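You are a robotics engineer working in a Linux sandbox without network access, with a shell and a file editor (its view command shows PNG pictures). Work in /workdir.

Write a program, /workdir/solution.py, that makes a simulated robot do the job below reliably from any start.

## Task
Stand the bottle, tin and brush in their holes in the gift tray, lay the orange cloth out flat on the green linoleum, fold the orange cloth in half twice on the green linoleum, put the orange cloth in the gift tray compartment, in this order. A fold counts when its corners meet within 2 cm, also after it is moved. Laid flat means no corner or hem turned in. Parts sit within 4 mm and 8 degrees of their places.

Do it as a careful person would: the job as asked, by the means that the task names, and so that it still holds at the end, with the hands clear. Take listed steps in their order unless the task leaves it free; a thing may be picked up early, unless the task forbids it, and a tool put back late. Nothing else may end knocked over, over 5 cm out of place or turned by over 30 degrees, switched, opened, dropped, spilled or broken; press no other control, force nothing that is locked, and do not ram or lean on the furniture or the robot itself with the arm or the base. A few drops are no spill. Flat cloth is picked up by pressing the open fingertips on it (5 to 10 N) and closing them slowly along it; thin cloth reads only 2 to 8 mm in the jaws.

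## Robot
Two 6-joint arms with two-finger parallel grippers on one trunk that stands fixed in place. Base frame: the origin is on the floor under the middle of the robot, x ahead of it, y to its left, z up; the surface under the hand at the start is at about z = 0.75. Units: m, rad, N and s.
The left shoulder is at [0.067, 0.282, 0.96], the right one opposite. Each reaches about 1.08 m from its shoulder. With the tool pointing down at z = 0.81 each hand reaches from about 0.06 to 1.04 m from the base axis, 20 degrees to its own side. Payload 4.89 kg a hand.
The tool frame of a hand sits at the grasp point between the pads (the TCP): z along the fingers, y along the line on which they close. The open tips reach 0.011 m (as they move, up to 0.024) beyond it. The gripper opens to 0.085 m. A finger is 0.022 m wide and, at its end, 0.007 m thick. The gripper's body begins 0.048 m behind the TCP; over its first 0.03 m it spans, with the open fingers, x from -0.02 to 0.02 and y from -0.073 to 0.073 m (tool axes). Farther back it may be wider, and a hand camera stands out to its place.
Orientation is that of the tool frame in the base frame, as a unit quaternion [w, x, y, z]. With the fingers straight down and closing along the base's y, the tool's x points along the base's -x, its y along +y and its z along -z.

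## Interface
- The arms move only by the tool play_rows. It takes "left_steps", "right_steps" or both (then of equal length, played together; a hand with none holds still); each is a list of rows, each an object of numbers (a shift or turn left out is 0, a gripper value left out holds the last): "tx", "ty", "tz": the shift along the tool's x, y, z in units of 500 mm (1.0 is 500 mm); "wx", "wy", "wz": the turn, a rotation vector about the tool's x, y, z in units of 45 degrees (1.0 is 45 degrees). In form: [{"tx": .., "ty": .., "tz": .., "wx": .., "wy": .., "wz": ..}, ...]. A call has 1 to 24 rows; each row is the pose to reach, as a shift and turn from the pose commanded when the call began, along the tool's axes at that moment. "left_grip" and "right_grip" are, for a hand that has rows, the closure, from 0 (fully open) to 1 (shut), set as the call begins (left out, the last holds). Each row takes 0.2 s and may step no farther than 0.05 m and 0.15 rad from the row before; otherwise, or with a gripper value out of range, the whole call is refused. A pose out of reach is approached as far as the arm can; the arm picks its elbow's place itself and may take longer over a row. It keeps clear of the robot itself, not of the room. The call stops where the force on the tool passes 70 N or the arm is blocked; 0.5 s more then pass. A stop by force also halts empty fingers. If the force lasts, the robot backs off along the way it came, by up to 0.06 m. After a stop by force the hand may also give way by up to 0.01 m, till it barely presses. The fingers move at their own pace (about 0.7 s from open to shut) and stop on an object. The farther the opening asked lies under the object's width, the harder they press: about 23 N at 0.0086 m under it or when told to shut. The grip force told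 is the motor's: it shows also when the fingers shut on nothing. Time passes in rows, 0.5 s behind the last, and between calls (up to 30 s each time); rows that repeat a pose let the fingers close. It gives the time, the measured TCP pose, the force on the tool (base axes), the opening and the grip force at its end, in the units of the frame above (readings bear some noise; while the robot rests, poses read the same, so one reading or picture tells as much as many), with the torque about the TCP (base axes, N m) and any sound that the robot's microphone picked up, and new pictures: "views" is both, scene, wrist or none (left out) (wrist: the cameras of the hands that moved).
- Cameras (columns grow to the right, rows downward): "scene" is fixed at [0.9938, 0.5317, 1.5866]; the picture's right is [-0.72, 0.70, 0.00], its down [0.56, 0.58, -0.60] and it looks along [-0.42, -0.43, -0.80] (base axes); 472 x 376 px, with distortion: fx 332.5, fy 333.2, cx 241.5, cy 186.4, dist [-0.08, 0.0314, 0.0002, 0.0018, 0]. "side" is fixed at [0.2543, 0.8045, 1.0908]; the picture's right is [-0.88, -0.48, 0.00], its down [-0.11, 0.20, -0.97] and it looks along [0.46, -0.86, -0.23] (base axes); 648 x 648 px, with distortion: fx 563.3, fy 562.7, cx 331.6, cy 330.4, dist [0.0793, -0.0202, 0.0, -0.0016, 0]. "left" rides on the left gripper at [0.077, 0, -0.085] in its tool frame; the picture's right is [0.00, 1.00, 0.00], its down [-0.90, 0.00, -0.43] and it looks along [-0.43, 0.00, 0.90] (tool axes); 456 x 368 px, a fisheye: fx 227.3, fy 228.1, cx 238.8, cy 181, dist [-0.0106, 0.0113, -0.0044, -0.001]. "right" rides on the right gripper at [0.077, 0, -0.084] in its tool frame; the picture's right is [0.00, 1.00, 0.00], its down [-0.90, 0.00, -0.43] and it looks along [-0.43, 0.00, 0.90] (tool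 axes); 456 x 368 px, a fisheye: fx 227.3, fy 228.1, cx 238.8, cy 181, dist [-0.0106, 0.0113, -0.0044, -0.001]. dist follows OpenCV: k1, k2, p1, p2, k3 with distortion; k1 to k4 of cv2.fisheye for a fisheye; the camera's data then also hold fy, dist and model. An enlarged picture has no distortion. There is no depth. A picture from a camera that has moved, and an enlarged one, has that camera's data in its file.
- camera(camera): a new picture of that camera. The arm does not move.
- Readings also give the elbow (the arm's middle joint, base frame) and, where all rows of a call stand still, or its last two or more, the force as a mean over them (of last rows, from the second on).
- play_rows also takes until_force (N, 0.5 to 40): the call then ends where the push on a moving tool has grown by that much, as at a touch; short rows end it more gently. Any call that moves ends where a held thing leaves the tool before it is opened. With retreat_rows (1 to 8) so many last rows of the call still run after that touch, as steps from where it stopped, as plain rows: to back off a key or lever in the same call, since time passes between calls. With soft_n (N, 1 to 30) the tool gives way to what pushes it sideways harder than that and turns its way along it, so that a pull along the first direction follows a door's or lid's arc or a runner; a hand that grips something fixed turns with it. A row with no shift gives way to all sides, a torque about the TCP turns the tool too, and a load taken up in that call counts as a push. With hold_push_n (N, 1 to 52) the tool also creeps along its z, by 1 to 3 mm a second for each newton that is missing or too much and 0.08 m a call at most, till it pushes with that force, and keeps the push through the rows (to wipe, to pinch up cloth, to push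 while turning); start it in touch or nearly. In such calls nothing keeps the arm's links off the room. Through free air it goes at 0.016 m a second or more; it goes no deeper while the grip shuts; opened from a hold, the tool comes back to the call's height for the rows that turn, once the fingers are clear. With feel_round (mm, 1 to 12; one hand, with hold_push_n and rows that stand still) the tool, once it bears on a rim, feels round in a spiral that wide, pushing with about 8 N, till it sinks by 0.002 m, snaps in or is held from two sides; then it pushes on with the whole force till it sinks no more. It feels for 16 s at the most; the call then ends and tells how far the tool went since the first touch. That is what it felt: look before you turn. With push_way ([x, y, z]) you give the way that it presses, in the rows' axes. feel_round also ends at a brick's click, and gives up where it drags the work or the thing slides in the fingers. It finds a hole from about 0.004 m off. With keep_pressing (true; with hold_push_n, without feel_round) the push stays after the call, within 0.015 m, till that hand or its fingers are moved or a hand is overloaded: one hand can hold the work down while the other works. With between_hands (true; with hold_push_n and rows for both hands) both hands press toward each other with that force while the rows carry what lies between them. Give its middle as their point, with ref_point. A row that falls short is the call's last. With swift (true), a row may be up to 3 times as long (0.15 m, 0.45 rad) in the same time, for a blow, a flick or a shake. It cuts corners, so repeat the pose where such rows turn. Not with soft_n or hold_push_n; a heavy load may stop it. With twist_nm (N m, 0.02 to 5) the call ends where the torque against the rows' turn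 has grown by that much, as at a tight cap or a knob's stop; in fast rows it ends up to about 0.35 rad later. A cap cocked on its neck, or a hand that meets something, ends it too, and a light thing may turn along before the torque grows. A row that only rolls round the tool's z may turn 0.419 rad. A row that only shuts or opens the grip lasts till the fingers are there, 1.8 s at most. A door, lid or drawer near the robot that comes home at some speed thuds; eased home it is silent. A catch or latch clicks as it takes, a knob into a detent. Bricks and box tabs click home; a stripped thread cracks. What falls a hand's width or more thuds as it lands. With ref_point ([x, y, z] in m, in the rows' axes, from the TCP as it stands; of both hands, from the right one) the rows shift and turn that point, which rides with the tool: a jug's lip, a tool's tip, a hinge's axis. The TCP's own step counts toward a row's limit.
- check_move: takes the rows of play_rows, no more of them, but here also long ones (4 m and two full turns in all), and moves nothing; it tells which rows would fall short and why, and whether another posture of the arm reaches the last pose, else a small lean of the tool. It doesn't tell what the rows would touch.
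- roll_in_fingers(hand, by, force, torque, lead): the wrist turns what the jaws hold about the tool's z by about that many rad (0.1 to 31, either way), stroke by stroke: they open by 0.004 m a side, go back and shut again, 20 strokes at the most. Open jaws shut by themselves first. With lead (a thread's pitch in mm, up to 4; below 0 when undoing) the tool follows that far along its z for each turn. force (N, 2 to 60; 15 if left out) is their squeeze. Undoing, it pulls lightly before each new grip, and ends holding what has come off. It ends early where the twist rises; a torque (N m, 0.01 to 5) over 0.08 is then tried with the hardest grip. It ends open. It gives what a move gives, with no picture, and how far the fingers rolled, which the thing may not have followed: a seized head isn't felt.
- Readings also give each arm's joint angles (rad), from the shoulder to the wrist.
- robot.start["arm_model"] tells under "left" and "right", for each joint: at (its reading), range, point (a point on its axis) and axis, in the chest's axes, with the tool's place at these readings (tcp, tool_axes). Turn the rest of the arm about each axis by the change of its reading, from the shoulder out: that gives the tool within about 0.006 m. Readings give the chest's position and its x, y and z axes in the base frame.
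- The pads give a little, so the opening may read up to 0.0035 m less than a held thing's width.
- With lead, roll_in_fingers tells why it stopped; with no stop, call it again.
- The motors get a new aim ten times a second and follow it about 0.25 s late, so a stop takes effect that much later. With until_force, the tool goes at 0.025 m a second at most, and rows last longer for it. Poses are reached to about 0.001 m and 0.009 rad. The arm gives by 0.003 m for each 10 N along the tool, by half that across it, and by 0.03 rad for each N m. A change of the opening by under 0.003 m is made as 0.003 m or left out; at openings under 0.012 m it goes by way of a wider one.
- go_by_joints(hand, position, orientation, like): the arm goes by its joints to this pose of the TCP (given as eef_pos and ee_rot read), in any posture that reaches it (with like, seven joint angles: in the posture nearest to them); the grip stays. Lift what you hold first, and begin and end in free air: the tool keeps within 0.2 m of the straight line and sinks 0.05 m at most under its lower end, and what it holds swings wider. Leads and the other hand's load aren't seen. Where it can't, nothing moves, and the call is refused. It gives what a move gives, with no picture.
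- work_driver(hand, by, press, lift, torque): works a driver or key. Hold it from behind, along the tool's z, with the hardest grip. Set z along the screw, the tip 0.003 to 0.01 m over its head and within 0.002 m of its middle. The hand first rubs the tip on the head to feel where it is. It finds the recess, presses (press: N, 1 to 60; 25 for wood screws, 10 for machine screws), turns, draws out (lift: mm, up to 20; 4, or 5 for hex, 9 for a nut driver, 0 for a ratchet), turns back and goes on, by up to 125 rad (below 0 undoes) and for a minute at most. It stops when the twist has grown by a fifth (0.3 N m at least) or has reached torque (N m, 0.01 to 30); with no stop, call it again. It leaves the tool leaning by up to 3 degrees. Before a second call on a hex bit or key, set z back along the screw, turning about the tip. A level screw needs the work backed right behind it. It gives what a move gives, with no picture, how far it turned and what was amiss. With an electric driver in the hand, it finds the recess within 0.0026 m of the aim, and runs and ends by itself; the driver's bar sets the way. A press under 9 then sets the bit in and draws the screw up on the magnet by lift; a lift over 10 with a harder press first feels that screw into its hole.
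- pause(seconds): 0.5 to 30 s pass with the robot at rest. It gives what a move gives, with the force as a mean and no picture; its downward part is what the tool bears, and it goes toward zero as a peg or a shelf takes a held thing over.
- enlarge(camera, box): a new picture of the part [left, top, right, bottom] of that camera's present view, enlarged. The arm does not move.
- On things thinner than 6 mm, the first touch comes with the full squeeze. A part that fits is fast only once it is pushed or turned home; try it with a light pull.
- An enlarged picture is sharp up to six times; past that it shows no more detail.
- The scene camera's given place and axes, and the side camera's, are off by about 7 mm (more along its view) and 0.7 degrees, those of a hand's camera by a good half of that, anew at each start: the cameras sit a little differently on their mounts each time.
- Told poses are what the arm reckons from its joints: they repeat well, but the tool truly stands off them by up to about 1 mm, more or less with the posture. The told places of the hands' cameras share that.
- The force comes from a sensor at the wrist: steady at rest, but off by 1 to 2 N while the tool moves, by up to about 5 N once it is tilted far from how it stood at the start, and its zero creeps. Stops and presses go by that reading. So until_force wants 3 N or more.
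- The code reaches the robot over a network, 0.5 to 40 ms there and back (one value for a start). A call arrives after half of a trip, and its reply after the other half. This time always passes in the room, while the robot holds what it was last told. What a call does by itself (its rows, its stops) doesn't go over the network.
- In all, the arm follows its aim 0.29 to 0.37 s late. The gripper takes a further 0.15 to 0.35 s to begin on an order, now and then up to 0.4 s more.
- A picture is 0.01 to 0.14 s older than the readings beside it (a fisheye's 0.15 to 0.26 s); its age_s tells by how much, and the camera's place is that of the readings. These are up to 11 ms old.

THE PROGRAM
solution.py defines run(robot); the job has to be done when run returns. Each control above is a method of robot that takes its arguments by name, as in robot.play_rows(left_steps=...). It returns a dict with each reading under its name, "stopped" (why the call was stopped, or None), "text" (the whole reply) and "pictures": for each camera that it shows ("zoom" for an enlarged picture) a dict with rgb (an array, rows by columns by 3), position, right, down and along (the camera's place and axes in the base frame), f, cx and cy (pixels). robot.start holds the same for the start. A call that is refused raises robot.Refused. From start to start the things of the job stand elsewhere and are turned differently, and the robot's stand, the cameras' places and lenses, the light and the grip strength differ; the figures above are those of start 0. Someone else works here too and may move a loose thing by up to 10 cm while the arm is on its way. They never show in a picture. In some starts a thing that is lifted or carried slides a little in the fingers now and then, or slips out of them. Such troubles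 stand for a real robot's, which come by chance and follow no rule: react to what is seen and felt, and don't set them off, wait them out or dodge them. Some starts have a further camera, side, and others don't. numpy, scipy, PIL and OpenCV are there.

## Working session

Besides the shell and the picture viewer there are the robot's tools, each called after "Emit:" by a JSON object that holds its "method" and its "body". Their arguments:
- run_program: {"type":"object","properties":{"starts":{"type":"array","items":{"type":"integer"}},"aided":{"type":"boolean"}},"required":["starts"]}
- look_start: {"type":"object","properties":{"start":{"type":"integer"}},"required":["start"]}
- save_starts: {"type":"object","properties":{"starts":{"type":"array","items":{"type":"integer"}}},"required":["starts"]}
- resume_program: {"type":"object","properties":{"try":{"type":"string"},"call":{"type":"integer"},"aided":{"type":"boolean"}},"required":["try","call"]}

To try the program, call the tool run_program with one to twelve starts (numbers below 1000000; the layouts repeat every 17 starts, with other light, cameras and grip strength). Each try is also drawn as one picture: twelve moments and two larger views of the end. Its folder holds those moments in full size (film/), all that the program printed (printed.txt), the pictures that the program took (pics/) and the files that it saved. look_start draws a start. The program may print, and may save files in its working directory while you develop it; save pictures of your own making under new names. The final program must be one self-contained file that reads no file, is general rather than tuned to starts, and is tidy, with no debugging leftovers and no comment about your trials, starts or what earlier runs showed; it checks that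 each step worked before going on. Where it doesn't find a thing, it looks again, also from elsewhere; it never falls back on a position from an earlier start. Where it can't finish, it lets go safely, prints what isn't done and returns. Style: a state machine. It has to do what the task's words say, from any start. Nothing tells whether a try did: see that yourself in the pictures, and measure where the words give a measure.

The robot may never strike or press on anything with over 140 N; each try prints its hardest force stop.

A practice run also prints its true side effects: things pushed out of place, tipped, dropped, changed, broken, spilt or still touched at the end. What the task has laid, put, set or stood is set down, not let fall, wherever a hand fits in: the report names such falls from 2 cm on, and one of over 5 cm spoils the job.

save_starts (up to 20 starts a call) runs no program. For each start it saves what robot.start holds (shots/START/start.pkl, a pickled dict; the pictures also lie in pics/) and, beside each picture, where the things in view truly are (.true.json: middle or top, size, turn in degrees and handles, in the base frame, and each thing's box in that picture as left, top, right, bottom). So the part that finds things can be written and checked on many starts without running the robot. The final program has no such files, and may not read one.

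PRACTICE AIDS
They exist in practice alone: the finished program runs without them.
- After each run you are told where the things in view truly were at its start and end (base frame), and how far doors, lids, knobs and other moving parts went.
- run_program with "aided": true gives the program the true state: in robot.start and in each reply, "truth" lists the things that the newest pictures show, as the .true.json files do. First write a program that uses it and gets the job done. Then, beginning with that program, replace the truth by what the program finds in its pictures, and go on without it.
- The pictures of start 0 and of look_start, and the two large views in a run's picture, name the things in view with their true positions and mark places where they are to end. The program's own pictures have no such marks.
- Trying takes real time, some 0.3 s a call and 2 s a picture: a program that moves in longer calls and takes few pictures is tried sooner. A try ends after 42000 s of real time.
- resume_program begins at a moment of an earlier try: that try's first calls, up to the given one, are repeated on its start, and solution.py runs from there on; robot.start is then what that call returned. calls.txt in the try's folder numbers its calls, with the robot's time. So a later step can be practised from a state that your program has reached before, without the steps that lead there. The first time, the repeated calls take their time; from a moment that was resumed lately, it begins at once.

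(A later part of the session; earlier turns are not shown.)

Emit:
{"method": "run_program", "body": {"starts": [63,64,65,66,67,68,69,70,71,72,73,74], "aided": true}}

```text
start 63: the program ran to its end; ended at 461 s after 313 calls; force stops 0; side effects: none; picture: runs/028_start63/film.png
truly, at the start (base frame, m): oak gift tray middle [0.87, -0.138, 0.765], turned -101.0 degrees; oil bottle middle [0.653, -0.317, 0.794], turned -25.0 degrees; beeswax tin middle [0.659, -0.147, 0.765], turned -86.0 degrees; wax brush middle [0.657, -0.219, 0.77], turned -157.0 degrees; orange cloth middle [0.84, 0.368, 0.769], its own corners [[0.75, 0.315, 0.751], [0.842, 0.351, 0.751], [0.905, 0.47, 0.751], [0.821, 0.31, 0.777]], 21% lying open; green linoleum top [0.79, 0.07, 0.75], turned -90.0 degrees; gift tray compartment top [0.902, -0.144, 0.755], turned -101.0 degrees; walnut finial middle [0.77, -0.53, 0.993], turned -90.0 degrees
truly, at the end (base frame, m): oak gift tray middle [0.868, -0.148, 0.765], turned -102.0 degrees; oil bottle middle [0.783, -0.058, 0.802], turned -26.0 degrees; beeswax tin middle [0.772, -0.12, 0.783], turned 35.0 degrees; wax brush middle [0.757, -0.192, 0.79], turned -101.0 degrees; orange cloth middle [0.895, -0.147, 0.76], its own corners [[0.851, -0.068, 0.761], [0.844, -0.074, 0.766], [0.844, -0.074, 0.768], [0.845, -0.064, 0.756]], 27% lying open; green linoleum top [0.79, 0.07, 0.75], turned -90.0 degrees; gift tray compartment top [0.901, -0.154, 0.755], turned -102.0 degrees; walnut finial middle [0.77, -0.53, 0.993], turned -90.0 degrees; chair spindle middle [0.77, -0.56, 0.904], turned -90.0 degrees; crest rail middle [0.77, -0.59, 0.968], turned -90.0 degrees; chair spindle middle [0.77, -0.59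, 0.904], turned -90.0 degrees; doll chair middle [0.72, -0.59, 0.871], turned -90.0 degrees
 lo0.27 top23 z(11,16,18,6) pair(9,7) all(16,10)

start 64: the program ran to its end; ended at 519 s after 355 calls; force stops 0; side effects: none; picture: runs/028_start64/film.png
truly, at the start (base frame, m): oak gift tray middle [0.794, -0.244, 0.765], turned -91.0 degrees; oil bottle middle [0.757, -0.438, 0.794], turned -146.0 degrees; beeswax tin middle [0.574, -0.132, 0.765], turned -35.0 degrees; wax brush middle [0.591, -0.288, 0.77], turned 44.0 degrees; orange cloth middle [0.684, 0.36, 0.768], its own corners [[0.574, 0.337, 0.754], [0.667, 0.346, 0.751], [0.762, 0.458, 0.751], [0.678, 0.297, 0.763]], 24% lying open; green linoleum top [0.74, 0.07, 0.75], turned -90.0 degrees; gift tray compartment top [0.827, -0.245, 0.755], turned -91.0 degrees; walnut finial middle [0.72, -0.53, 0.993], turned -90.0 degrees; chair spindle middle [0.72, -0.56, 0.904], turned -90.0 degrees; crest rail middle [0.72, -0.59, 0.968], turned -90.0 degrees; chair spindle middle [0.72, -0.59, 0.904], turned -90.0 degrees; chair spindle middle [0.72, -0.62, 0.904], turned -90.0 degrees; walnut finial middle [0.72, -0.65, 0.993], turned -90.0 degrees; doll chair middle [0.67, -0.59, 0.871], turned -90.0 degrees; scrap tray middle [0.91, -0.42, 0.765], turned -90.0 degrees
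truly, at the end (base frame, m): oak gift tray middle [0.798, -0.26, 0.765], turned -93.0 degrees; oil bottle middle [0.702, -0.185, 0.802], turned -99.0 degrees; beeswax tin middle [0.698, -0.246, 0.783], turned 33.0 degrees; wax brush middle [0.693, -0.321, 0.79], turned 89.0 degrees; orange cloth middle [0.703, 0.11, 0.752], its own corners [[0.583, -0.029, 0.764], [0.581, 0.246, 0.764], [0.838, 0.248, 0.751], [0.832, -0.026, 0.751]], 93% lying open; green linoleum top [0.74, 0.07, 0.75], turned -90.0 degrees; gift tray compartment top [0.831, -0.262, 0.755], turned -93.0 degrees; walnut finial middle [0.72, -0.53, 0.993], turned -90.0 degrees; chair spindle middle [0.72, -0.56, 0.904], turned -90.0 degrees; crest rail middle [0.72, -0.59, 0.968], turned -90.0 degrees; chair spindle middle [0.72, -0.59, 0.904], turned -90.0 degrees; doll chair middle [0.67, -0.59, 0.871], turned -90.0 degrees
!the brush does not stand in its hole. !the brush does not stand in its hole. !the brush does not stand in its hole. !the brush does not stand in its hole. !the brush does not stand in its hole. !LIMIT lay_flat lo0.93 top15 z(14,14,1,1) pair(257,257) all(377,377)

start 65: the program ran to its end; ended at 425 s after 296 calls; force stops 0; side effects: none; picture: runs/028_start65/film.png
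truly, at the start (base frame, m): oak gift tray middle [0.789, -0.339, 0.765], turned -106.0 degrees; oil bottle middle [0.579, -0.561, 0.794], turned 179.0 degrees; beeswax tin middle [0.567, -0.346, 0.765], turned -45.0 degrees; wax brush middle [0.661, -0.53, 0.77], turned -13.0 degrees; orange cloth middle [0.733, 0.209, 0.767], its own corners [[0.663, 0.153, 0.751], [0.723, 0.195, 0.751], [0.801, 0.31, 0.751], [0.733, 0.153, 0.766]], 20% lying open; green linoleum top [0.74, -0.08, 0.75], turned -90.0 degrees; gift tray compartment top [0.821, -0.348, 0.755], turned -106.0 degrees; walnut finial middle [0.72, -0.68, 0.993], turned -90.0 degrees; chair spindle middle [0.72, -0.71, 0.904], turned -90.0 degrees; crest rail middle [0.72, -0.74, 0.968], turned -90.0 degrees; chair spindle middle [0.72, -0.74, 0.904], turned -90.0 degrees; doll chair middle [0.67, -0.74, 0.871], turned -90.0 degrees; chair spindle middle [0.72, -0.77, 0.904], turned -90.0 degrees; scrap tray middle [0.91, -0.57, 0.765], turned -90.0 degrees
truly, at the end (base frame, m): oak gift tray middle [0.79, -0.342, 0.765], turned -106.0 degrees; oil bottle middle [0.711, -0.248, 0.802], turned 180.0 degrees; beeswax tin middle [0.695, -0.308, 0.783], turned 22.0 degrees; wax brush middle [0.675, -0.378, 0.782], turned 74.0 degrees; orange cloth middle [0.812, -0.357, 0.761], its own corners [[0.733, -0.399, 0.769], [0.737, -0.393, 0.772], [0.74, -0.401, 0.776], [0.738, -0.405, 0.77]], 27% lying open; green linoleum top [0.74, -0.08, 0.75], turned -90.0 degrees; gift tray compartment top [0.821, -0.351, 0.755], turned -106.0 degrees; walnut finial middle [0.72, -0.68, 0.993], turned -90.0 degrees; chair spindle middle [0.72, -0.71, 0.904], turned -90.0 degrees; crest rail middle [0.72, -0.74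, 0.968], turned -90.0 degrees; chair spindle middle [0.72, -0.74, 0.904], turned -90.0 degrees; doll chair middle [0.67, -0.74, 0.871], turned -90.0 degrees
!the tin has been moved. lo0.27 top30 z(19,22,26,20) pair(8,7) all(12,12)

start 66: the program ran to its end; ended at 465 s after 286 calls; force stops 0; side effects: none; picture: runs/028_start66/film.png
truly, at the start (base frame, m): oak gift tray middle [0.887, -0.164, 0.765], turned -60.0 degrees; oil bottle middle [0.66, -0.454, 0.794], turned -52.0 degrees; beeswax tin middle [0.635, -0.208, 0.765], turned -97.0 degrees; wax brush middle [0.614, -0.313, 0.77], turned -85.0 degrees; orange cloth middle [0.774, 0.293, 0.765], its own corners [[0.708, 0.229, 0.751], [0.761, 0.281, 0.751], [0.811, 0.406, 0.751], [0.807, 0.226, 0.751]], 27% lying open; green linoleum top [0.79, 0.02, 0.75], turned -90.0 degrees; gift tray compartment top [0.915, -0.147, 0.755], turned -60.0 degrees; walnut finial middle [0.77, -0.58, 0.993], turned -90.0 degrees; chair spindle middle [0.77, -0.61, 0.904], turned -90.0 degrees; crest rail middle [0.77, -0.64, 0.968], turned -90.0 degrees; chair spindle middle [0.77, -0.64, 0.904], turned -90.0 degrees; doll chair middle [0.72, -0.64, 0.871], turned -90.0 degrees
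truly, at the end (base frame, m): oak gift tray middle [0.876, -0.162, 0.765], turned -59.0 degrees; oil bottle middle [0.753, -0.155, 0.802], turned -49.0 degrees; beeswax tin middle [0.786, -0.208, 0.783], turned -129.0 degrees; wax brush middle [0.825, -0.27, 0.782], turned -59.0 degrees; orange cloth middle [0.896, -0.143, 0.76], its own corners [[0.801, -0.123, 0.757], [0.815, -0.121, 0.775], [0.812, -0.122, 0.768], [0.806, -0.121, 0.761]], 27% lying open; green linoleum top [0.79, 0.02, 0.75], turned -90.0 degrees; gift tray compartment top [0.904, -0.145, 0.755], turned -59.0 degrees; walnut finial middle [0.77, -0.58, 0.993], turned -90.0 degrees; chair spindle middle [0.77, -0.61, 0.904], turned -90.0 degrees; crest rail middle [0.77, -0.64, 0.968], turned -90.0 degrees; chair spindle middle [0.77, -0.64, 0.904], turned -90.0 degrees; doll chair middle [0.72, -0.64, 0.871], turned -90.0 degrees
 lo0.27 top25 z(7,25,18,11) pair(8,5) all(23,14)

start 67: the program ran to its end; ended at 642 s after 409 calls; force stops 0; side effects: none; picture: runs/028_start67/film.png
truly, at the start (base frame, m): oak gift tray middle [0.876, -0.303, 0.765], turned -119.0 degrees; oil bottle middle [0.71, -0.539, 0.794], turned 59.0 degrees; beeswax tin middle [0.632, -0.383, 0.765], turned 108.0 degrees; wax brush middle [0.623, -0.468, 0.77], turned -114.0 degrees; orange cloth middle [0.72, 0.198, 0.765], its own corners [[0.634, 0.138, 0.751], [0.703, 0.182, 0.751], [0.788, 0.298, 0.751], [0.792, 0.135, 0.751]], 25% lying open; green linoleum top [0.74, -0.08, 0.75], turned -90.0 degrees; gift tray compartment top [0.905, -0.319, 0.755], turned -119.0 degrees; walnut finial middle [0.72, -0.68, 0.993], turned -90.0 degrees; chair spindle middle [0.72, -0.71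, 0.904], turned -90.0 degrees; crest rail middle [0.72, -0.74, 0.968], turned -90.0 degrees
truly, at the end (base frame, m): oak gift tray middle [0.881, -0.306, 0.765], turned -122.0 degrees; oil bottle middle [0.834, -0.193, 0.802], turned 52.0 degrees; beeswax tin middle [0.801, -0.246, 0.783], turned 85.0 degrees; wax brush middle [0.76, -0.307, 0.782], turned -122.0 degrees; orange cloth middle [0.89, -0.329, 0.76], its own corners [[0.808, -0.348, 0.775], [0.804, -0.344, 0.778], [0.807, -0.349, 0.781], [0.807, -0.342, 0.756]], 27% lying open; green linoleum top [0.74, -0.08, 0.75], turned -90.0 degrees; gift tray compartment top [0.909, -0.323, 0.755], turned -122.0 degrees; walnut finial middle [0.72, -0.68, 0.993], turned -90.0 degrees; chair spindle middle [0.72, -0.71, 0.904], turned -90.0 degrees; crest rail middle [0.72, -0.74, 0.968], turned -90.0 degrees; chair spindle middle [0.72, -0.74, 0.904], turned -90.0 degrees; doll chair middle [0.67, -0.74, 0.871], turned -90.0 degrees
!the brush does not go into its hole. !the cloth is not in the fingers. lo0.27 top31 z(25,28,31,6) pair(20,6) all(26,7)

start 68: the program ran to its end; ended at 384 s after 260 calls; force stops 0; side effects: none; picture: runs/028_start68/film.png
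truly, at the start (base frame, m): oak gift tray middle [0.809, -0.081, 0.765], turned -56.0 degrees; oil bottle middle [0.768, -0.329, 0.794], turned 12.0 degrees; beeswax tin middle [0.582, -0.21, 0.765], turned -164.0 degrees; wax brush middle [0.636, -0.4, 0.77], turned -16.0 degrees; orange cloth middle [0.762, 0.362, 0.767], its own corners [[0.705, 0.289, 0.751], [0.757, 0.349, 0.751], [0.776, 0.478, 0.751], [0.785, 0.302, 0.76]], 21% lying open; green linoleum top [0.74, 0.12, 0.75], turned -90.0 degrees; gift tray compartment top [0.836, -0.062, 0.755], turned -56.0 degrees; walnut finial middle [0.72, -0.48, 0.993], turned -90.0 degrees; crest rail middle [0.72, -0.54, 0.968], turned -90.0 degrees; chair spindle middle [0.72, -0.51, 0.904], turned -90.0 degrees; chair spindle middle [0.72, -0.54, 0.904], turned -90.0 degrees; doll chair middle [0.67, -0.54, 0.871], turned -90.0 degrees; walnut finial middle [0.72, -0.6, 0.993], turned -90.0 degrees; chair spindle middle [0.72, -0.57, 0.904], turned -90.0 degrees
truly, at the end (base frame, m): oak gift tray middle [0.814, -0.081, 0.765], turned -55.0 degrees; oil bottle middle [0.691, -0.083, 0.802], turned 12.0 degrees; beeswax tin middle [0.727, -0.133, 0.783], turned 163.0 degrees; wax brush middle [0.77, -0.193, 0.782], turned 125.0 degrees; orange cloth middle [0.84, -0.071, 0.759], its own corners [[0.829, -0.164, 0.756], [0.823, -0.155, 0.764], [0.824, -0.157, 0.762], [0.829, -0.162, 0.762]], 27% lying open; green linoleum top [0.74, 0.12, 0.75], turned -90.0 degrees; gift tray compartment top [0.841, -0.062, 0.755], turned -55.0 degrees; walnut finial middle [0.72, -0.48, 0.993], turned -90.0 degrees; chair spindle middle [0.72, -0.51, 0.904], turned -90.0 degrees; crest rail middle [0.72, -0.54, 0.968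], turned -90.0 degrees; chair spindle middle [0.72, -0.54, 0.904], turned -90.0 degrees; doll chair middle [0.67, -0.54, 0.871], turned -90.0 degrees
 lo0.27 top20 z(6,14,12,12) pair(6,2) all(13,11)

start 69: the program ran to its end; ended at 342 s after 242 calls; force stops 0; side effects: none; picture: runs/028_start69/film.png
truly, at the start (base frame, m): oak gift tray middle [0.767, -0.159, 0.765], turned -3.0 degrees; oil bottle middle [0.589, -0.364, 0.794], turned -98.0 degrees; beeswax tin middle [0.754, -0.367, 0.765], turned 166.0 degrees; wax brush middle [0.61, -0.243, 0.77], turned -64.0 degrees; orange cloth middle [0.75, 0.291, 0.766], its own corners [[0.67, 0.237, 0.751], [0.732, 0.286, 0.751], [0.799, 0.399, 0.751], [0.763, 0.216, 0.776]], 22% lying open; green linoleum top [0.74, 0.02, 0.75], turned -90.0 degrees; gift tray compartment top [0.769, -0.126, 0.755], turned -3.0 degrees; walnut finial middle [0.72, -0.58, 0.993], turned -90.0 degrees; chair spindle middle [0.72, -0.61, 0.904], turned -90.0 degrees; crest rail middle [0.72, -0.64, 0.968], turned -90.0 degrees; chair spindle middle [0.72, -0.64, 0.904], turned -90.0 degrees; doll chair middle [0.67, -0.64, 0.871], turned -90.0 degrees; chair spindle middle [0.72, -0.67, 0.904], turned -90.0 degrees; walnut finial middle [0.72, -0.7, 0.993], turned -90.0 degrees
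truly, at the end (base frame, m): oak gift tray middle [0.768, -0.16, 0.765], turned -3.0 degrees; oil bottle middle [0.693, -0.258, 0.802], turned -97.0 degrees; beeswax tin middle [0.755, -0.26, 0.783], turned 167.0 degrees; wax brush middle [0.827, -0.265, 0.782], turned -3.0 degrees; orange cloth middle [0.766, -0.123, 0.76], its own corners [[0.7, -0.053, 0.756], [0.704, -0.062, 0.761], [0.705, -0.058, 0.759], [0.707, -0.054, 0.758]], 26% lying open; green linoleum top [0.74, 0.02, 0.75], turned -90.0 degrees; gift tray compartment top [0.77, -0.127, 0.755], turned -3.0 degrees; walnut finial middle [0.72, -0.58, 0.993], turned -90.0 degrees; chair spindle middle [0.72, -0.61, 0.904], turned -90.0 degrees; crest rail middle [0.72, -0.64, 0.968], turned -90.0 degrees; chair spindle middle [0.72, -0.64, 0.904], turned -90.0 degrees; doll chair middle [0.67, -0.64, 0.871], turned -90.0 degrees
 lo0.26 top26 z(6,11,9,8) pair(7,7) all(11,10)

start 70: the program ran to its end; ended at 368 s after 255 calls; force stops 0; side effects: none; picture: runs/028_start70/film.png
truly, at the start (base frame, m): oak gift tray middle [0.832, -0.234, 0.765], turned -84.0 degrees; oil bottle middle [0.76, -0.416, 0.794], turned -124.0 degrees; beeswax tin middle [0.637, -0.14, 0.765], turned -164.0 degrees; wax brush middle [0.633, -0.312, 0.77], turned 40.0 degrees; orange cloth middle [0.782, 0.41, 0.768], its own corners [[0.669, 0.375, 0.77], [0.775, 0.418, 0.751], [0.792, 0.506, 0.751], [0.742, 0.344, 0.776]], 25% lying open; green linoleum top [0.79, 0.07, 0.75], turned -90.0 degrees; gift tray compartment top [0.865, -0.23, 0.755], turned -84.0 degrees; walnut finial middle [0.77, -0.53, 0.993], turned -90.0 degrees; crest rail middle [0.77, -0.59, 0.968], turned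 -90.0 degrees; chair spindle middle [0.77, -0.56, 0.904], turned -90.0 degrees; chair spindle middle [0.77, -0.59, 0.904], turned -90.0 degrees; doll chair middle [0.72, -0.59, 0.871], turned -90.0 degrees; walnut finial middle [0.77, -0.65, 0.993], turned -90.0 degrees; chair spindle middle [0.77, -0.62, 0.904], turned -90.0 degrees
truly, at the end (base frame, m): oak gift tray middle [0.835, -0.231, 0.765], turned -84.0 degrees; oil bottle middle [0.728, -0.173, 0.802], turned -124.0 degrees; beeswax tin middle [0.734, -0.234, 0.783], turned 123.0 degrees; wax brush middle [0.742, -0.307, 0.782], turned -84.0 degrees; orange cloth middle [0.861, -0.235, 0.759], its own corners [[0.801, -0.306, 0.762], [0.806, -0.305, 0.768], [0.808, -0.306, 0.771], [0.806, -0.308, 0.762]], 26% lying open; green linoleum top [0.79, 0.07, 0.75], turned -90.0 degrees; gift tray compartment top [0.868, -0.228, 0.755], turned -84.0 degrees; walnut finial middle [0.77, -0.53, 0.993], turned -90.0 degrees; chair spindle middle [0.77, -0.56, 0.904], turned -90.0 degrees; crest rail middle [0.77, -0.59, 0.968], turned -90.0 degrees; chair spindle middle [0.77, -0.59, 0.904], turned -90.0 degrees; doll chair middle [0.72, -0.59, 0.871], turned -90.0 degrees
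!the brush does not show clearly. lo0.26 top24 z(12,18,21,12) pair(5,5) all(11,7)

start 71: the program ran to its end; ended at 423 s after 290 calls; force stops 0; side effects: none; picture: runs/028_start71/film.png
truly, at the start (base frame, m): oak gift tray middle [0.831, -0.155, 0.765], turned 76.0 degrees; oil bottle middle [0.584, -0.274, 0.794], turned -34.0 degrees; beeswax tin middle [0.6, -0.101, 0.765], turned -102.0 degrees; wax brush middle [0.573, -0.195, 0.77], turned 106.0 degrees; orange cloth middle [0.765, 0.367, 0.769], its own corners [[0.683, 0.302, 0.751], [0.753, 0.35, 0.751], [0.79, 0.477, 0.751], [0.797, 0.303, 0.751]], 22% lying open; green linoleum top [0.74, 0.12, 0.75], turned -90.0 degrees; gift tray compartment top [0.799, -0.147, 0.755], turned 76.0 degrees; walnut finial middle [0.72, -0.48, 0.993], turned -90.0 degrees; chair spindle middle [0.72, -0.51, 0.904], turned -90.0 degrees; crest rail middle [0.72, -0.54, 0.968], turned -90.0 degrees; chair spindle middle [0.72, -0.54, 0.904], turned -90.0 degrees; doll chair middle [0.67, -0.54, 0.871], turned -90.0 degrees
truly, at the end (base frame, m): oak gift tray middle [0.832, -0.156, 0.765], turned 76.0 degrees; oil bottle middle [0.912, -0.249, 0.802], turned 19.0 degrees; beeswax tin middle [0.928, -0.189, 0.783], turned -69.0 degrees; wax brush middle [0.945, -0.118, 0.782], turned -104.0 degrees; orange cloth middle [0.797, -0.153, 0.76], its own corners [[0.714, -0.205, 0.756], [0.723, -0.198, 0.768], [0.721, -0.191, 0.766], [0.716, -0.201, 0.761]], 27% lying open; green linoleum top [0.74, 0.12, 0.75], turned -90.0 degrees; gift tray compartment top [0.8, -0.148, 0.755], turned 76.0 degrees; walnut finial middle [0.72, -0.48, 0.993], turned -90.0 degrees; chair spindle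 middle [0.72, -0.51, 0.904], turned -90.0 degrees; crest rail middle [0.72, -0.54, 0.968], turned -90.0 degrees; chair spindle middle [0.72, -0.54, 0.904], turned -90.0 degrees; doll chair middle [0.67, -0.54, 0.871], turned -90.0 degrees
 lo0.27 top29 z(6,18,16,11) pair(8,7) all(19,16)

start 72: the program ran to its end; ended at 344 s after 245 calls; force stops 0; side effects: none; picture: runs/028_start72/film.png
truly, at the start (base frame, m): oak gift tray middle [0.875, -0.195, 0.765], turned -82.0 degrees; oil bottle middle [0.646, -0.472, 0.794], turned 147.0 degrees; beeswax tin middle [0.652, -0.235, 0.765], turned -131.0 degrees; wax brush middle [0.773, -0.46, 0.77], turned -114.0 degrees; orange cloth middle [0.759, 0.273, 0.769], its own corners [[0.672, 0.238, 0.751], [0.761, 0.247, 0.751], [0.842, 0.361, 0.751], [0.748, 0.206, 0.78]], 21% lying open; green linoleum top [0.74, 0.02, 0.75], turned -90.0 degrees; gift tray compartment top [0.907, -0.191, 0.755], turned -82.0 degrees; walnut finial middle [0.72, -0.58, 0.993], turned -90.0 degrees; chair spindle middle [0.72, -0.61, 0.904], turned -90.0 degrees; crest rail middle [0.72, -0.64, 0.968], turned -90.0 degrees; chair spindle middle [0.72, -0.64, 0.904], turned -90.0 degrees; doll chair middle [0.67, -0.64, 0.871], turned -90.0 degrees; chair spindle middle [0.72, -0.67, 0.904], turned -90.0 degrees; scrap tray middle [0.91, -0.47, 0.765], turned -90.0 degrees; walnut finial middle [0.72, -0.7, 0.993], turned -90.0 degrees
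truly, at the end (base frame, m): oak gift tray middle [0.875, -0.196, 0.765], turned -82.0 degrees; oil bottle middle [0.764, -0.141, 0.802], turned 147.0 degrees; beeswax tin middle [0.774, -0.203, 0.783], turned 161.0 degrees; wax brush middle [0.785, -0.276, 0.782], turned -82.0 degrees; orange cloth middle [0.899, -0.188, 0.76], its own corners [[0.828, -0.132, 0.764], [0.83, -0.134, 0.766], [0.832, -0.135, 0.77], [0.826, -0.134, 0.765]], 27% lying open; green linoleum top [0.74, 0.02, 0.75], turned -90.0 degrees; gift tray compartment top [0.908, -0.192, 0.755], turned -82.0 degrees; walnut finial middle [0.72, -0.58, 0.993], turned -90.0 degrees; chair spindle middle [0.72, -0.61, 0.904], turned -90.0 degrees; crest rail middle [0.72, -0.64, 0.968], turned -90.0 degrees; chair spindle middle [0.72, -0.64, 0.904], turned -90.0 degrees; doll chair middle [0.67, -0.64, 0.871], turned -90.0 degrees
 lo0.27 top24 z(14,16,20,15) pair(5,3) all(8,6)

start 73: the program ran to its end; ended at 477 s after 312 calls; force stops 0; side effects: none; picture: runs/028_start73/film.png
truly, at the start (base frame, m): oak gift tray middle [0.792, -0.07, 0.765], turned 11.0 degrees; oil bottle middle [0.594, -0.118, 0.794], turned 136.0 degrees; beeswax tin middle [0.584, -0.269, 0.765], turned 3.0 degrees; wax brush middle [0.712, -0.302, 0.77], turned -20.0 degrees; orange cloth middle [0.79, 0.388, 0.766], its own corners [[0.717, 0.331, 0.751], [0.774, 0.371, 0.751], [0.842, 0.497, 0.751], [0.842, 0.312, 0.751]], 28% lying open; green linoleum top [0.74, 0.12, 0.75], turned -90.0 degrees; gift tray compartment top [0.786, -0.038, 0.755], turned 11.0 degrees; walnut finial middle [0.72, -0.48, 0.993], turned -90.0 degrees
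truly, at the end (base frame, m): oak gift tray middle [0.791, -0.068, 0.765], turned 11.0 degrees; oil bottle middle [0.74, -0.18, 0.802], turned 137.0 degrees; beeswax tin middle [0.802, -0.168, 0.783], turned 3.0 degrees; wax brush middle [0.873, -0.155, 0.782], turned 11.0 degrees; orange cloth middle [0.781, -0.031, 0.76], its own corners [[0.702, 0.019, 0.756], [0.705, 0.015, 0.769], [0.704, 0.017, 0.766], [0.705, 0.019, 0.759]], 26% lying open; green linoleum top [0.74, 0.12, 0.75], turned -90.0 degrees; gift tray compartment top [0.785, -0.035, 0.755], turned 11.0 degrees; walnut finial middle [0.72, -0.48, 0.993], turned -90.0 degrees; chair spindle middle [0.72, -0.51, 0.904], turned -90.0 degrees; crest rail middle [0.72, -0.54, 0.968], turned -90.0 degrees; chair spindle middle [0.72, -0.54, 0.904], turned -90.0 degrees; doll chair middle [0.67, -0.54, 0.871], turned -90.0 degrees
 lo0.26 top25 z(6,19,16,9) pair(4,3) all(14,5)

start 74: the program ran to its end; ended at 546 s after 385 calls; force stops 3, the hardest at 96 N; side effects: none; picture: runs/028_start74/film.png
truly, at the start (base frame, m): oak gift tray middle [0.881, -0.116, 0.765], turned -87.0 degrees; oil bottle middle [0.622, -0.321, 0.794], turned -168.0 degrees; beeswax tin middle [0.667, -0.159, 0.765], turned 9.0 degrees; wax brush middle [0.598, -0.24, 0.77], turned 80.0 degrees; orange cloth middle [0.73, 0.358, 0.766], its own corners [[0.649, 0.317, 0.751], [0.72, 0.345, 0.751], [0.816, 0.448, 0.751], [0.727, 0.291, 0.765]], 22% lying open; green linoleum top [0.74, 0.12, 0.75], turned -90.0 degrees; gift tray compartment top [0.914, -0.114, 0.755], turned -87.0 degrees; walnut finial middle [0.72, -0.48, 0.993], turned -90.0 degrees; crest rail middle [0.72, -0.54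, 0.968], turned -90.0 degrees; chair spindle middle [0.72, -0.51, 0.904], turned -90.0 degrees; chair spindle middle [0.72, -0.54, 0.904], turned -90.0 degrees; doll chair middle [0.67, -0.54, 0.871], turned -90.0 degrees; walnut finial middle [0.72, -0.6, 0.993], turned -90.0 degrees; chair spindle middle [0.72, -0.57, 0.904], turned -90.0 degrees
truly, at the end (base frame, m): oak gift tray middle [0.87, -0.118, 0.765], turned -89.0 degrees; oil bottle middle [0.768, -0.049, 0.802], turned -146.0 degrees; beeswax tin middle [0.769, -0.111, 0.783], turned 82.0 degrees; wax brush middle [0.77, -0.185, 0.782], turned 91.0 degrees; orange cloth middle [0.896, -0.114, 0.759], its own corners [[0.832, -0.047, 0.762], [0.834, -0.051, 0.765], [0.835, -0.055, 0.774], [0.829, -0.049, 0.76]], 26% lying open; green linoleum top [0.74, 0.12, 0.75], turned -90.0 degrees; gift tray compartment top [0.903, -0.118, 0.755], turned -89.0 degrees; walnut finial middle [0.72, -0.48, 0.993], turned -90.0 degrees; chair spindle middle [0.72, -0.51, 0.904], turned -90.0 degrees; crest rail middle [0.72, -0.54, 0.968], turned -90.0 degrees; chair spindle middle [0.72, -0.54, 0.904], turned -90.0 degrees; doll chair middle [0.67, -0.54, 0.871], turned -90.0 degrees
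!the tin does not show clearly. !the brush has been moved. !the tray is no longer where it was. !stop); the commanded pose is now the measured one. !stop); the commanded pose is now the measured one. !stop); the commanded pose is now the measured one. !the brush does not show clearly. lo0.26 top24 z(12,15,24,10) pair(10,4) all(16,9)
```

```bash
cd /workdir/dev; ls; wc -l core.py calib.py things.py bench.py parts.py clothvis.py cloth.py lay.py fold.py job.py; cat mk.sh; cat cl.sh; cat var.py
```

```text
b1.py
base.py
bench.py
c1.py
calib.py
cl.sh
cloth.py
clothvis.py
col.py
core.py
devutil.py
devutil2.py
dry.py
e1.py
e2.py
e3.py
e4.py
e5.py
ed1.py
expbase.py
fake.py
falls.pkl
fe.py
fix007.pkl
fold.py
fold_old.py
hooks.py
job.py
kin.py
lay.py
lib.py
ls.py
m.png
m1.png
m2.png
mk.sh
mont.py
old
p1.py
parts.py
pick.py
r1.py
r2.py
r3.py
r4.py
r5.py
r6.py
r7.py
r8.py
r8s.py
rbase.py
see.py
spy.py
sv.py
t1.py
t10.py
t11.py
t12.py
t13.py
t14.py
t15.py
t16.py
t2.py
t3.py
t30.py
t31.py
t32.py
t33.py
t34.py
t35.py
t36.py
t37.py
t38.py
t39.py
t4.py
t40.py
t41.py
t5.py
t6.py
t7.py
t8.py
t9.py
things.py
v.py
v26
var.py
xparts.py
   315 core.py
    60 calib.py
   268 things.py
   185 bench.py
   304 parts.py
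   151 clothvis.py
   184 cloth.py
   142 lay.py
   186 fold.py
   182 job.py
  1977 total
#!/bin/bash
cd /workdir/dev; cat core.py calib.py things.py bench.py parts.py clothvis.py cloth.py lay.py fold.py job.py "$@" > ../solution.py; python3 -m py_compile ../solution.py; python3 -m pyflakes ../solution.py 2>/dev/null | head
#!/bin/bash
# cl.sh RUN start: compact cloth log
awk '/^> lay_flat/{p=1} p' /workdir/runs/$1_start$2/log.txt | grep -E '^(V|N|!|>)' | grep -vE '^> (lay_flat|fold_once|fold_twice|_scoop_ends)' | sed -E 's/^> _?([a-z_]+).*(c[0-9]+) t[0-9]+/>\1 \2/; s/ pair\([0-9,]+\) all\([0-9]{3},[0-9]+\)//; s/Trouble with [^:]*: //' | awk '{ if ($0 ~ /^V/) printf "\n%s", $0; else printf " %s", $0 } END {print ""}'

def variant(J,k):
    n=Counter()
    def limit(name,most,then):
        f=getattr(J,name)
        def g():
            n[name]+=1
            if n[name]>most: print('LIMIT',name); return then
            return f()
        setattr(J,name,g)
    limit('stand_parts',14,State.MAKE_ROOM); limit('lay_flat',12,State.DONE)
```

```bash
cd /workdir/dev; cat core.py calib.py
```

```text
import time
from collections import Counter, namedtuple
from enum import Enum
from functools import lru_cache

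import cv2
import numpy as np
from scipy import ndimage
from scipy.optimize import least_squares
from scipy.spatial.transform import Rotation, Slerp

HANDS = ("left", "right")
SIDE = dict(left=1, right=-1)
UP = np.array([0.0, 0.0, 1.0])
AHEAD = np.array([1.0, 0.0])
DOWN = np.diag([-1.0, 1.0, -1.0])
FULL_OPENING = 0.0853
TABLE = 0.75


# ---------------------------------------------------------------- geometry

def unit(v):
    v = np.asarray(v, float)
    return v / (np.linalg.norm(v) + 1e-12)


def norm(v):
    return float(np.linalg.norm(v))


def heading(v):
    return float(np.arctan2(v[1], v[0]))


def way(angle):
    return np.array([np.cos(angle), np.sin(angle)])


def across(v):
    """The vector turned a quarter turn to the left."""
    return np.array([-v[1], v[0]])


def wrap(angle, period=2 * np.pi):
    return (angle + period / 2) % period - period / 2


def at(xy, z):
    return np.array([xy[0], xy[1], z], float)


def spin(rotvec):
    return Rotation.from_rotvec(rotvec).as_matrix()


def tool(yaw=0.0, pitch=0.0):
    """Fingers down, turned by yaw and swung forward by pitch about the line on which they close."""
    return spin(UP * yaw) @ spin([0, -pitch, 0]) @ DOWN


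def leaned(rot, toward, angle):
    """The orientation with the fingers swung by angle toward a level direction."""
    return spin(-angle * at(across(unit(toward)), 0)) @ rot


def facing(toward, dip, camera):
    """Fingers one over the other, pointing along a level direction and dipped; the camera to the left (1) or right (-1)."""
    return leaned(tool(heading(toward) - camera * np.pi / 2), toward, np.pi / 2 - dip)


def yaw_of(rot):
    return wrap(heading(rot[:, 1]) - np.pi / 2)


def turn_between(start, end):
    """The turn from one orientation to another in tool axes, the way round that the wrist can go."""
    turn = Rotation.from_matrix(start.T @ end).as_rotvec()
    swing = yaw_of(end) - yaw_of(start)
    if abs(swing) > 2 and (start @ turn)[2] * swing < 0:
        turn = turn * (1 - 2 * np.pi / norm(turn))
    return turn


def between(one, other):
    """Poses all along the straight way from one to another."""
    shift, turn = other[0] - one[0], turn_between(one[1], other[1])
    count = int(max(norm(shift) / 0.025, norm(turn) / 0.25)) + 2
    return [(one[0] + shift * t, one[1] @ spin(turn * t)) for t in np.linspace(0, 1, count)]


def tip_reach(opening):
    """How far the finger tips stand out beyond the TCP at this opening."""
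    return float(np.interp(opening, [0, 0.02, 0.038, 0.06, 0.08, 0.0853],
                           [0.0245, 0.0245, 0.023, 0.0193, 0.013, 0.011]))


def gripper_boxes(opening):
    """One half of the gripper as boxes: spans along the tool's x, y and z."""
    w, tip = opening / 2, tip_reach(opening)
    return [((-0.011, 0.011), (w, w + 0.007), (tip - 0.04, tip)),
            ((-0.011, 0.011), (w, w + 0.015), (tip - 0.04, tip - 0.018)),
            ((-0.018, 0.018), (w, w + 0.030), (tip - 0.06, tip - 0.040)),
            ((-0.02, 0.02), (0, max(0.062, w + 0.031)), (-0.078, -0.048))]


def lattice(spans, spacing=0.01):
    axes = [np.linspace(low, high, int((high - low) / spacing) + 2) for low, high in spans]
    return np.stack(np.meshgrid(*axes), -1).reshape(-1, len(spans))


@lru_cache(maxsize=None)
def gripper_balls(opening):
    """The gripper and its camera as balls in the tool's axes: rows of x, y, z and radius."""
    half = np.vstack([lattice(box) for box in gripper_boxes(opening)])
    skin = np.c_[np.vstack([half, half * [1, -1, 1]]), np.zeros(2 * len(half))]
    shaft = [(0, 0, -z, 0.045) for z in np.arange(0.1, 0.26, 0.03)]
    return np.vstack([skin, (0.077, 0, -0.095, 0.028), (0.045, 0, -0.1, 0.025), shaft])


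def placed(balls, pos, rot):
    return np.c_[pos + balls[:, :3] @ rot.T, balls[:, 3]]


# ---------------------------------------------------------------- arms

class Arms:
    """Moves both arms in base coordinates and keeps the newest readings."""

    def __init__(self, robot):
        self.robot = robot
        self.last = robot.start
        self.moved = False
        self.links = {h: self._links(h) for h in HANDS}

    def _links(self, hand):
        model = self.robot.start["arm_model"][hand]
        point = np.array(model["point"]) + self.robot.start["chest position"]
        side = unit(model["axis"][1])
        flat = lambda v: norm(v - side * (v @ side))
        return dict(base=point[0], offset=float((point[6] - point[0]) @ side),
                    upper=flat(point[3] - point[0]), fore=flat(point[4] - point[3]),
                    wrist=flat(point[6] - point[4] - UP * (point[6][2] - point[4][2])),
                    hand=float(point[4][2] - model["tcp"][2] - self.robot.start["chest position"][2]))

    def _wrist(self, hand, pos, rot):
        """Where the forearm ends, the way from there to the wrist, and the way from the wrist to the tool's axis."""
        link = self.links[hand]
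        wrist = np.asarray(pos) - link["hand"] * rot[:, 2]
        out = (wrist - link["base"])[:2]
        side = at(across(way(heading(out) - np.arcsin(np.clip(link["offset"] / norm(out), -1, 1)))), 0)
        ahead = unit(np.cross(rot[:, 2], side)) * link["wrist"]
        return wrist - link["offset"] * side - ahead, link["offset"] * side, ahead

    def spare_reach(self, hand, pos, rot):
        """How much farther the arm could stretch at this pose; below 0 it is out of reach."""
        link = self.links[hand]
        return link["upper"] + link["fore"] - norm(self._wrist(hand, pos, rot)[0] - link["base"])

    def homeward(self, hand, xy):
        return unit(self.links[hand]["base"][:2] - xy[:2])

    def body(self, hand, pos, rot, opening):
        """The gripper, its camera, the wrist and the forearm at a pose as balls: rows of x, y, z and radius."""
        link, (end, side, ahead) = self.links[hand], self._wrist(hand, pos, rot)
        span = link["base"] - end
        bend = np.arccos(min(1, (link["fore"] ** 2 + span @ span - link["upper"] ** 2) / (2 * link["fore"] * norm(span))))
        back = spin(unit(np.cross(span, UP)) * bend) @ unit(span)
        wrist = [end + side * t for t in np.arange(-0.2, 1.2, 0.15)] + [end + side + ahead / 2]
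        wrist += [end + back * t for t in np.arange(0.04, 0.3, 0.04)]
        return np.vstack([placed(gripper_balls(round(opening, 3)), pos, rot), np.c_[wrist, np.full(len(wrist), 0.045)]])

    def pos(self, hand):
        return np.array(self.last[hand + "_eef_pos"], float)

    def rot(self, hand):
        w, x, y, z = self.last[hand + "_ee_rot"]
        return Rotation.from_quat([x, y, z, w]).as_matrix()

    def opening(self, hand):
        return float(self.last[hand + "_width"])

    def force(self, hand):
        return np.array(self.last[hand + "_force"], float)

    def tips(self, hand):
        return self.pos(hand) + self.rot(hand)[:, 2] * tip_reach(self.opening(hand))

    def call(self, name, **args):
        reply = getattr(self.robot, name)(**args)
        if "left_eef_pos" in reply:
            self.last = reply
        self.moved = name == "play_rows"
        return reply

    def _rows(self, hand, poses):
        pos, rot = self.pos(hand), self.rot(hand)
        rows = []
        for p, r in poses:
            shift = rot.T @ (p - pos) / 0.5
            turn = Rotation.from_matrix(rot.T @ r).as_rotvec() / (np.pi / 4)
            rows.append(dict(zip(("tx", "ty", "tz", "wx", "wy", "wz"), map(float, np.r_[shift, turn]))))
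        return rows

    @staticmethod
    def _grips(hands, opening):
        if opening is None:
            return {}
        if not isinstance(opening, dict):
            opening = dict.fromkeys(hands, opening)
        return {h + "_grip": float(np.clip(1 - w / FULL_OPENING, 0, 1)) for h, w in opening.items()}

    def go(self, *stops, step=0.047, rest=0, opening=None, **options):
        """Goes through the stops: dicts of hand -> (position, orientation or None), with a step of their own if given."""
        hands = [h for h in HANDS if any(h in stop for stop in stops)]
        now = {h: (self.pos(h), self.rot(h)) for h in hands}
        path = {h: [] for h in hands}
        for stop in stops:
            legs, count = {}, 0
            for h in hands:
                p, r = stop.get(h, now[h])
                p, r = np.asarray(p, float), now[h][1] if r is None else r
                turn = turn_between(now[h][1], r)
                legs[h] = (now[h], p - now[h][0], turn)
                rows = max(norm(p - now[h][0]) / stop.get("step", step), norm(turn) / (0.3 if options.get("swift") else 0.14))
                count = max(count, int(np.ceil(rows - 0.01)))
                now[h] = (p, r)
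            for h, ((p, r), shift, turn) in legs.items():
                path[h] += [(p + shift * k / count, r @ spin(turn * k / count)) for k in range(1, count + 1)]
        for h in hands:
            path[h] += [now[h]] * max(rest, not path[h])
        for first in range(0, len(path[hands[0]]), 24):
            rows = {h + "_steps": self._rows(h, path[h][first:first + 24]) for h in hands}
            reply = self.call("play_rows", **rows, **self._grips(hands, opening), **options)
            if reply.get("stopped"):
                break
            opening = None
        return reply

    def grip(self, hands, opening, rows=1, **options):
        steps = {h + "_steps": [{}] * rows for h in hands}
        return self.call("play_rows", **steps, **self._grips(hands, opening), **options)


# ---------------------------------------------------------------- pictures

def project(pic, points):
    """The pixels at which points of the base frame appear in a picture."""
    d = np.asarray(points, float) - pic["position"]
    x, y, z = d @ pic["right"], d @ pic["down"], d @ pic["along"]
    k = pic.get("dist")
    if pic.get("model") == "fisheye":
        r = np.hypot(x, y) + 1e-12
        t = np.arctan2(r, z)
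        t = t * np.polyval([k[3], k[2], k[1], k[0], 1], t * t)
        u, v = x / r * t, y / r * t
    else:
        z = np.maximum(z, 1e-3)
        u, v = x / z, y / z
        if k is not None:
            r2 = np.minimum(u * u + v * v, 4)
            gain = np.polyval([k[4], k[1], k[0], 1], r2)
            u, v = (u * gain + 2 * k[2] * u * v + k[3] * (r2 + 2 * u * u),
                    v * gain + k[2] * (r2 + 2 * v * v) + 2 * k[3] * u * v)
    return np.stack([pic["cx"] + pic["f"] * u, pic["cy"] + pic.get("fy", pic["f"]) * v], -1)


class Plan:
    """A picture redrawn as seen from straight above on one level: rows follow x, columns y."""

    def __init__(self, pic, centre, half, z, cell=0.001):
        half = np.broadcast_to(half, 2)
        self.origin, self.cell, self.z = np.asarray(centre[:2], float) - half, cell, z
        self.eye = np.asarray(pic["position"])
        rows, cols = np.mgrid[:int(2 * half[0] / cell) + 1, :int(2 * half[1] / cell) + 1]
        self.xy = self.place(np.stack([cols, rows], -1))
        self.uv = project(pic, np.dstack([self.xy, np.full(rows.shape, z)])).astype(np.float32)
        self.rgb = self.redraw(pic["rgb"])
        self.seen = self.redraw(pic.get("free", np.ones(pic["rgb"].shape[:2])).astype(np.float32)) > 0.99

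    def redraw(self, image):
        return cv2.remap(np.ascontiguousarray(image), self.uv[..., 0], self.uv[..., 1], cv2.INTER_LINEAR)

    def place(self, pixels):
        return self.origin + np.asarray(pixels, float)[..., ::-1] * self.cell

    def crossings(self, z):
        """Where the lines of sight to its places cross another level."""
        return self.eye[:2] + (self.xy - self.eye[:2]) * (self.eye[2] - z) / (self.eye[2] - self.z)

    def pixel(self, xy):
        return ((np.asarray(xy, float)[..., :2] - self.origin) / self.cell)[..., ::-1]

    def sample(self, image, xy):
        pixels = self.pixel(xy)
        return ndimage.map_coordinates(image.astype(np.float32), [pixels[..., 1].ravel(), pixels[..., 0].ravel()],
                                       order=1).reshape(pixels.shape[:-1])


def tints(rgb, blur=0.8):
    """Redness, yellowness and brightness of each pixel."""
    smooth = cv2.GaussianBlur(rgb.astype(np.float32), (0, 0), blur) + 2
    r, g, b = np.moveaxis(np.log(smooth), -1, 0)
    return np.dstack([r - g, g - b, np.log(smooth.max(-1))])


def free_view(pic, pos, rot, opening):
    """The pixels of a hand's picture that its own gripper does not cover."""
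    free = np.ones(pic["rgb"].shape[:2], np.uint8)
    for box in gripper_boxes(opening):
        grid = lattice(np.array(box) + [-0.002, 0.002])
        for side in (1, -1):
            pixels = np.clip(project(pic, pos + (grid * [1, side, 1]) @ rot.T), -2e4, 2e4)
            cv2.fillConvexPoly(free, cv2.convexHull(pixels.astype(np.int32)), 0)
    return (free > 0) & (cv2.blur(pic["rgb"].max(-1), (3, 3)) > 6)


# ---------------------------------------------------------------- hand cameras

AXES = ("right", "down", "along")


def remounted(pic, fix):
    """The picture with its camera shifted by fix[:3] and turned by fix[3:], both in the axes of its tool."""
    turn = pic["tool"] @ spin(fix[3:]) @ pic["tool"].T
    return dict(pic, position=pic["position"] + pic["tool"] @ fix[:3], **{a: turn @ pic[a] for a in AXES})


def crest(before, top, after):
    """Where a parabola through three values has its top, counted from the middle one."""
    return 0.5 * (before - after) / (before - 2 * top + after - 1e-9)


def table_matches(one, other, centre, half):
    """Pairs of places at which two pictures show the same mark on the table."""
    plans = [Plan(pic, centre, half, TABLE) for pic in (one, other)]
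    greys = [cv2.cvtColor(plan.rgb, cv2.COLOR_RGB2GRAY).astype(np.float32) for plan in plans]
    greys = [cv2.GaussianBlur(g, (0, 0), 0.8) - cv2.GaussianBlur(g, (0, 0), 5) for g in greys]
    size, roam = 12, 20
    usable = (tints(plans[0].rgb)[..., 0] < 0.4) & (plans[0].rgb.max(-1) > 60) & plans[0].seen & plans[1].seen
    usable = ndimage.minimum_filter(usable, 2 * size + 5)
    usable[:size + roam] = usable[-size - roam:] = usable[:, :size + roam] = usable[:, -size - roam:] = False
    marks = cv2.goodFeaturesToTrack(greys[0], 150, 0.005, 10, mask=usable.astype(np.uint8), blockSize=15)
    pairs = []
    for col, row in ([] if marks is None else marks[:, 0].astype(int)):
        patch, field = [g[row - r:row + r + 1, col - r:col + r + 1] for g, r in zip(greys, (size, size + roam))]
        score = cv2.matchTemplate(field, patch, cv2.TM_CCOEFF_NORMED)
        i, j = np.unravel_index(np.argmax(score), score.shape)
        if score[i, j] > 0.8 and 0 < min(i, j) and max(i, j) < 2 * roam:
            shift = np.array([j + crest(*score[i, j - 1:j + 2]), i + crest(*score[i - 1:i + 2, j])]) - roam
            pairs.append([at(plans[0].place(np.array([col, row]) + d), TABLE) for d in (0, shift)])
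    return np.array(pairs).reshape(-1, 2, 3)


def mount_error(pics, centre, half):
    """How a hand's camera is off its told place, from pictures of one piece of table at several turns."""
    links = [(a, b, table_matches(a, b, centre, half)) for i, a in enumerate(pics) for b in pics[:i]]
    spread = np.array([0.003] * 3 + [0.006] * 3)

    def landed(pic, points, fix):
        eye = pic["position"] + pic["tool"] @ fix[:3]
        rays = (points - pic["position"]) @ pic["tool"] @ spin(fix[3:]).T @ pic["tool"].T
        return (eye + rays * (TABLE - eye[2]) / rays[:, 2:])[:, :2]

    def gaps(fix):
        return np.vstack([landed(a, pairs[:, 0], fix) - landed(b, pairs[:, 1], fix) for a, b, pairs in links])

    best = np.zeros(6)
    if len(gaps(best)) < 30:
        return best, 0
    for scale in np.repeat([0.01, 0.004, 0.002, 0.001], 4):
        weight = 1 / (1 + np.sum(gaps(best) ** 2, 1, keepdims=True) / scale ** 2)
        best = least_squares(lambda fix: np.r_[(gaps(fix) * weight).ravel() / 0.001, fix / spread],
                             best, x_scale=spread, max_nfev=3).x
    return best, int(np.sum(np.linalg.norm(gaps(best), axis=1) < 0.001))
```

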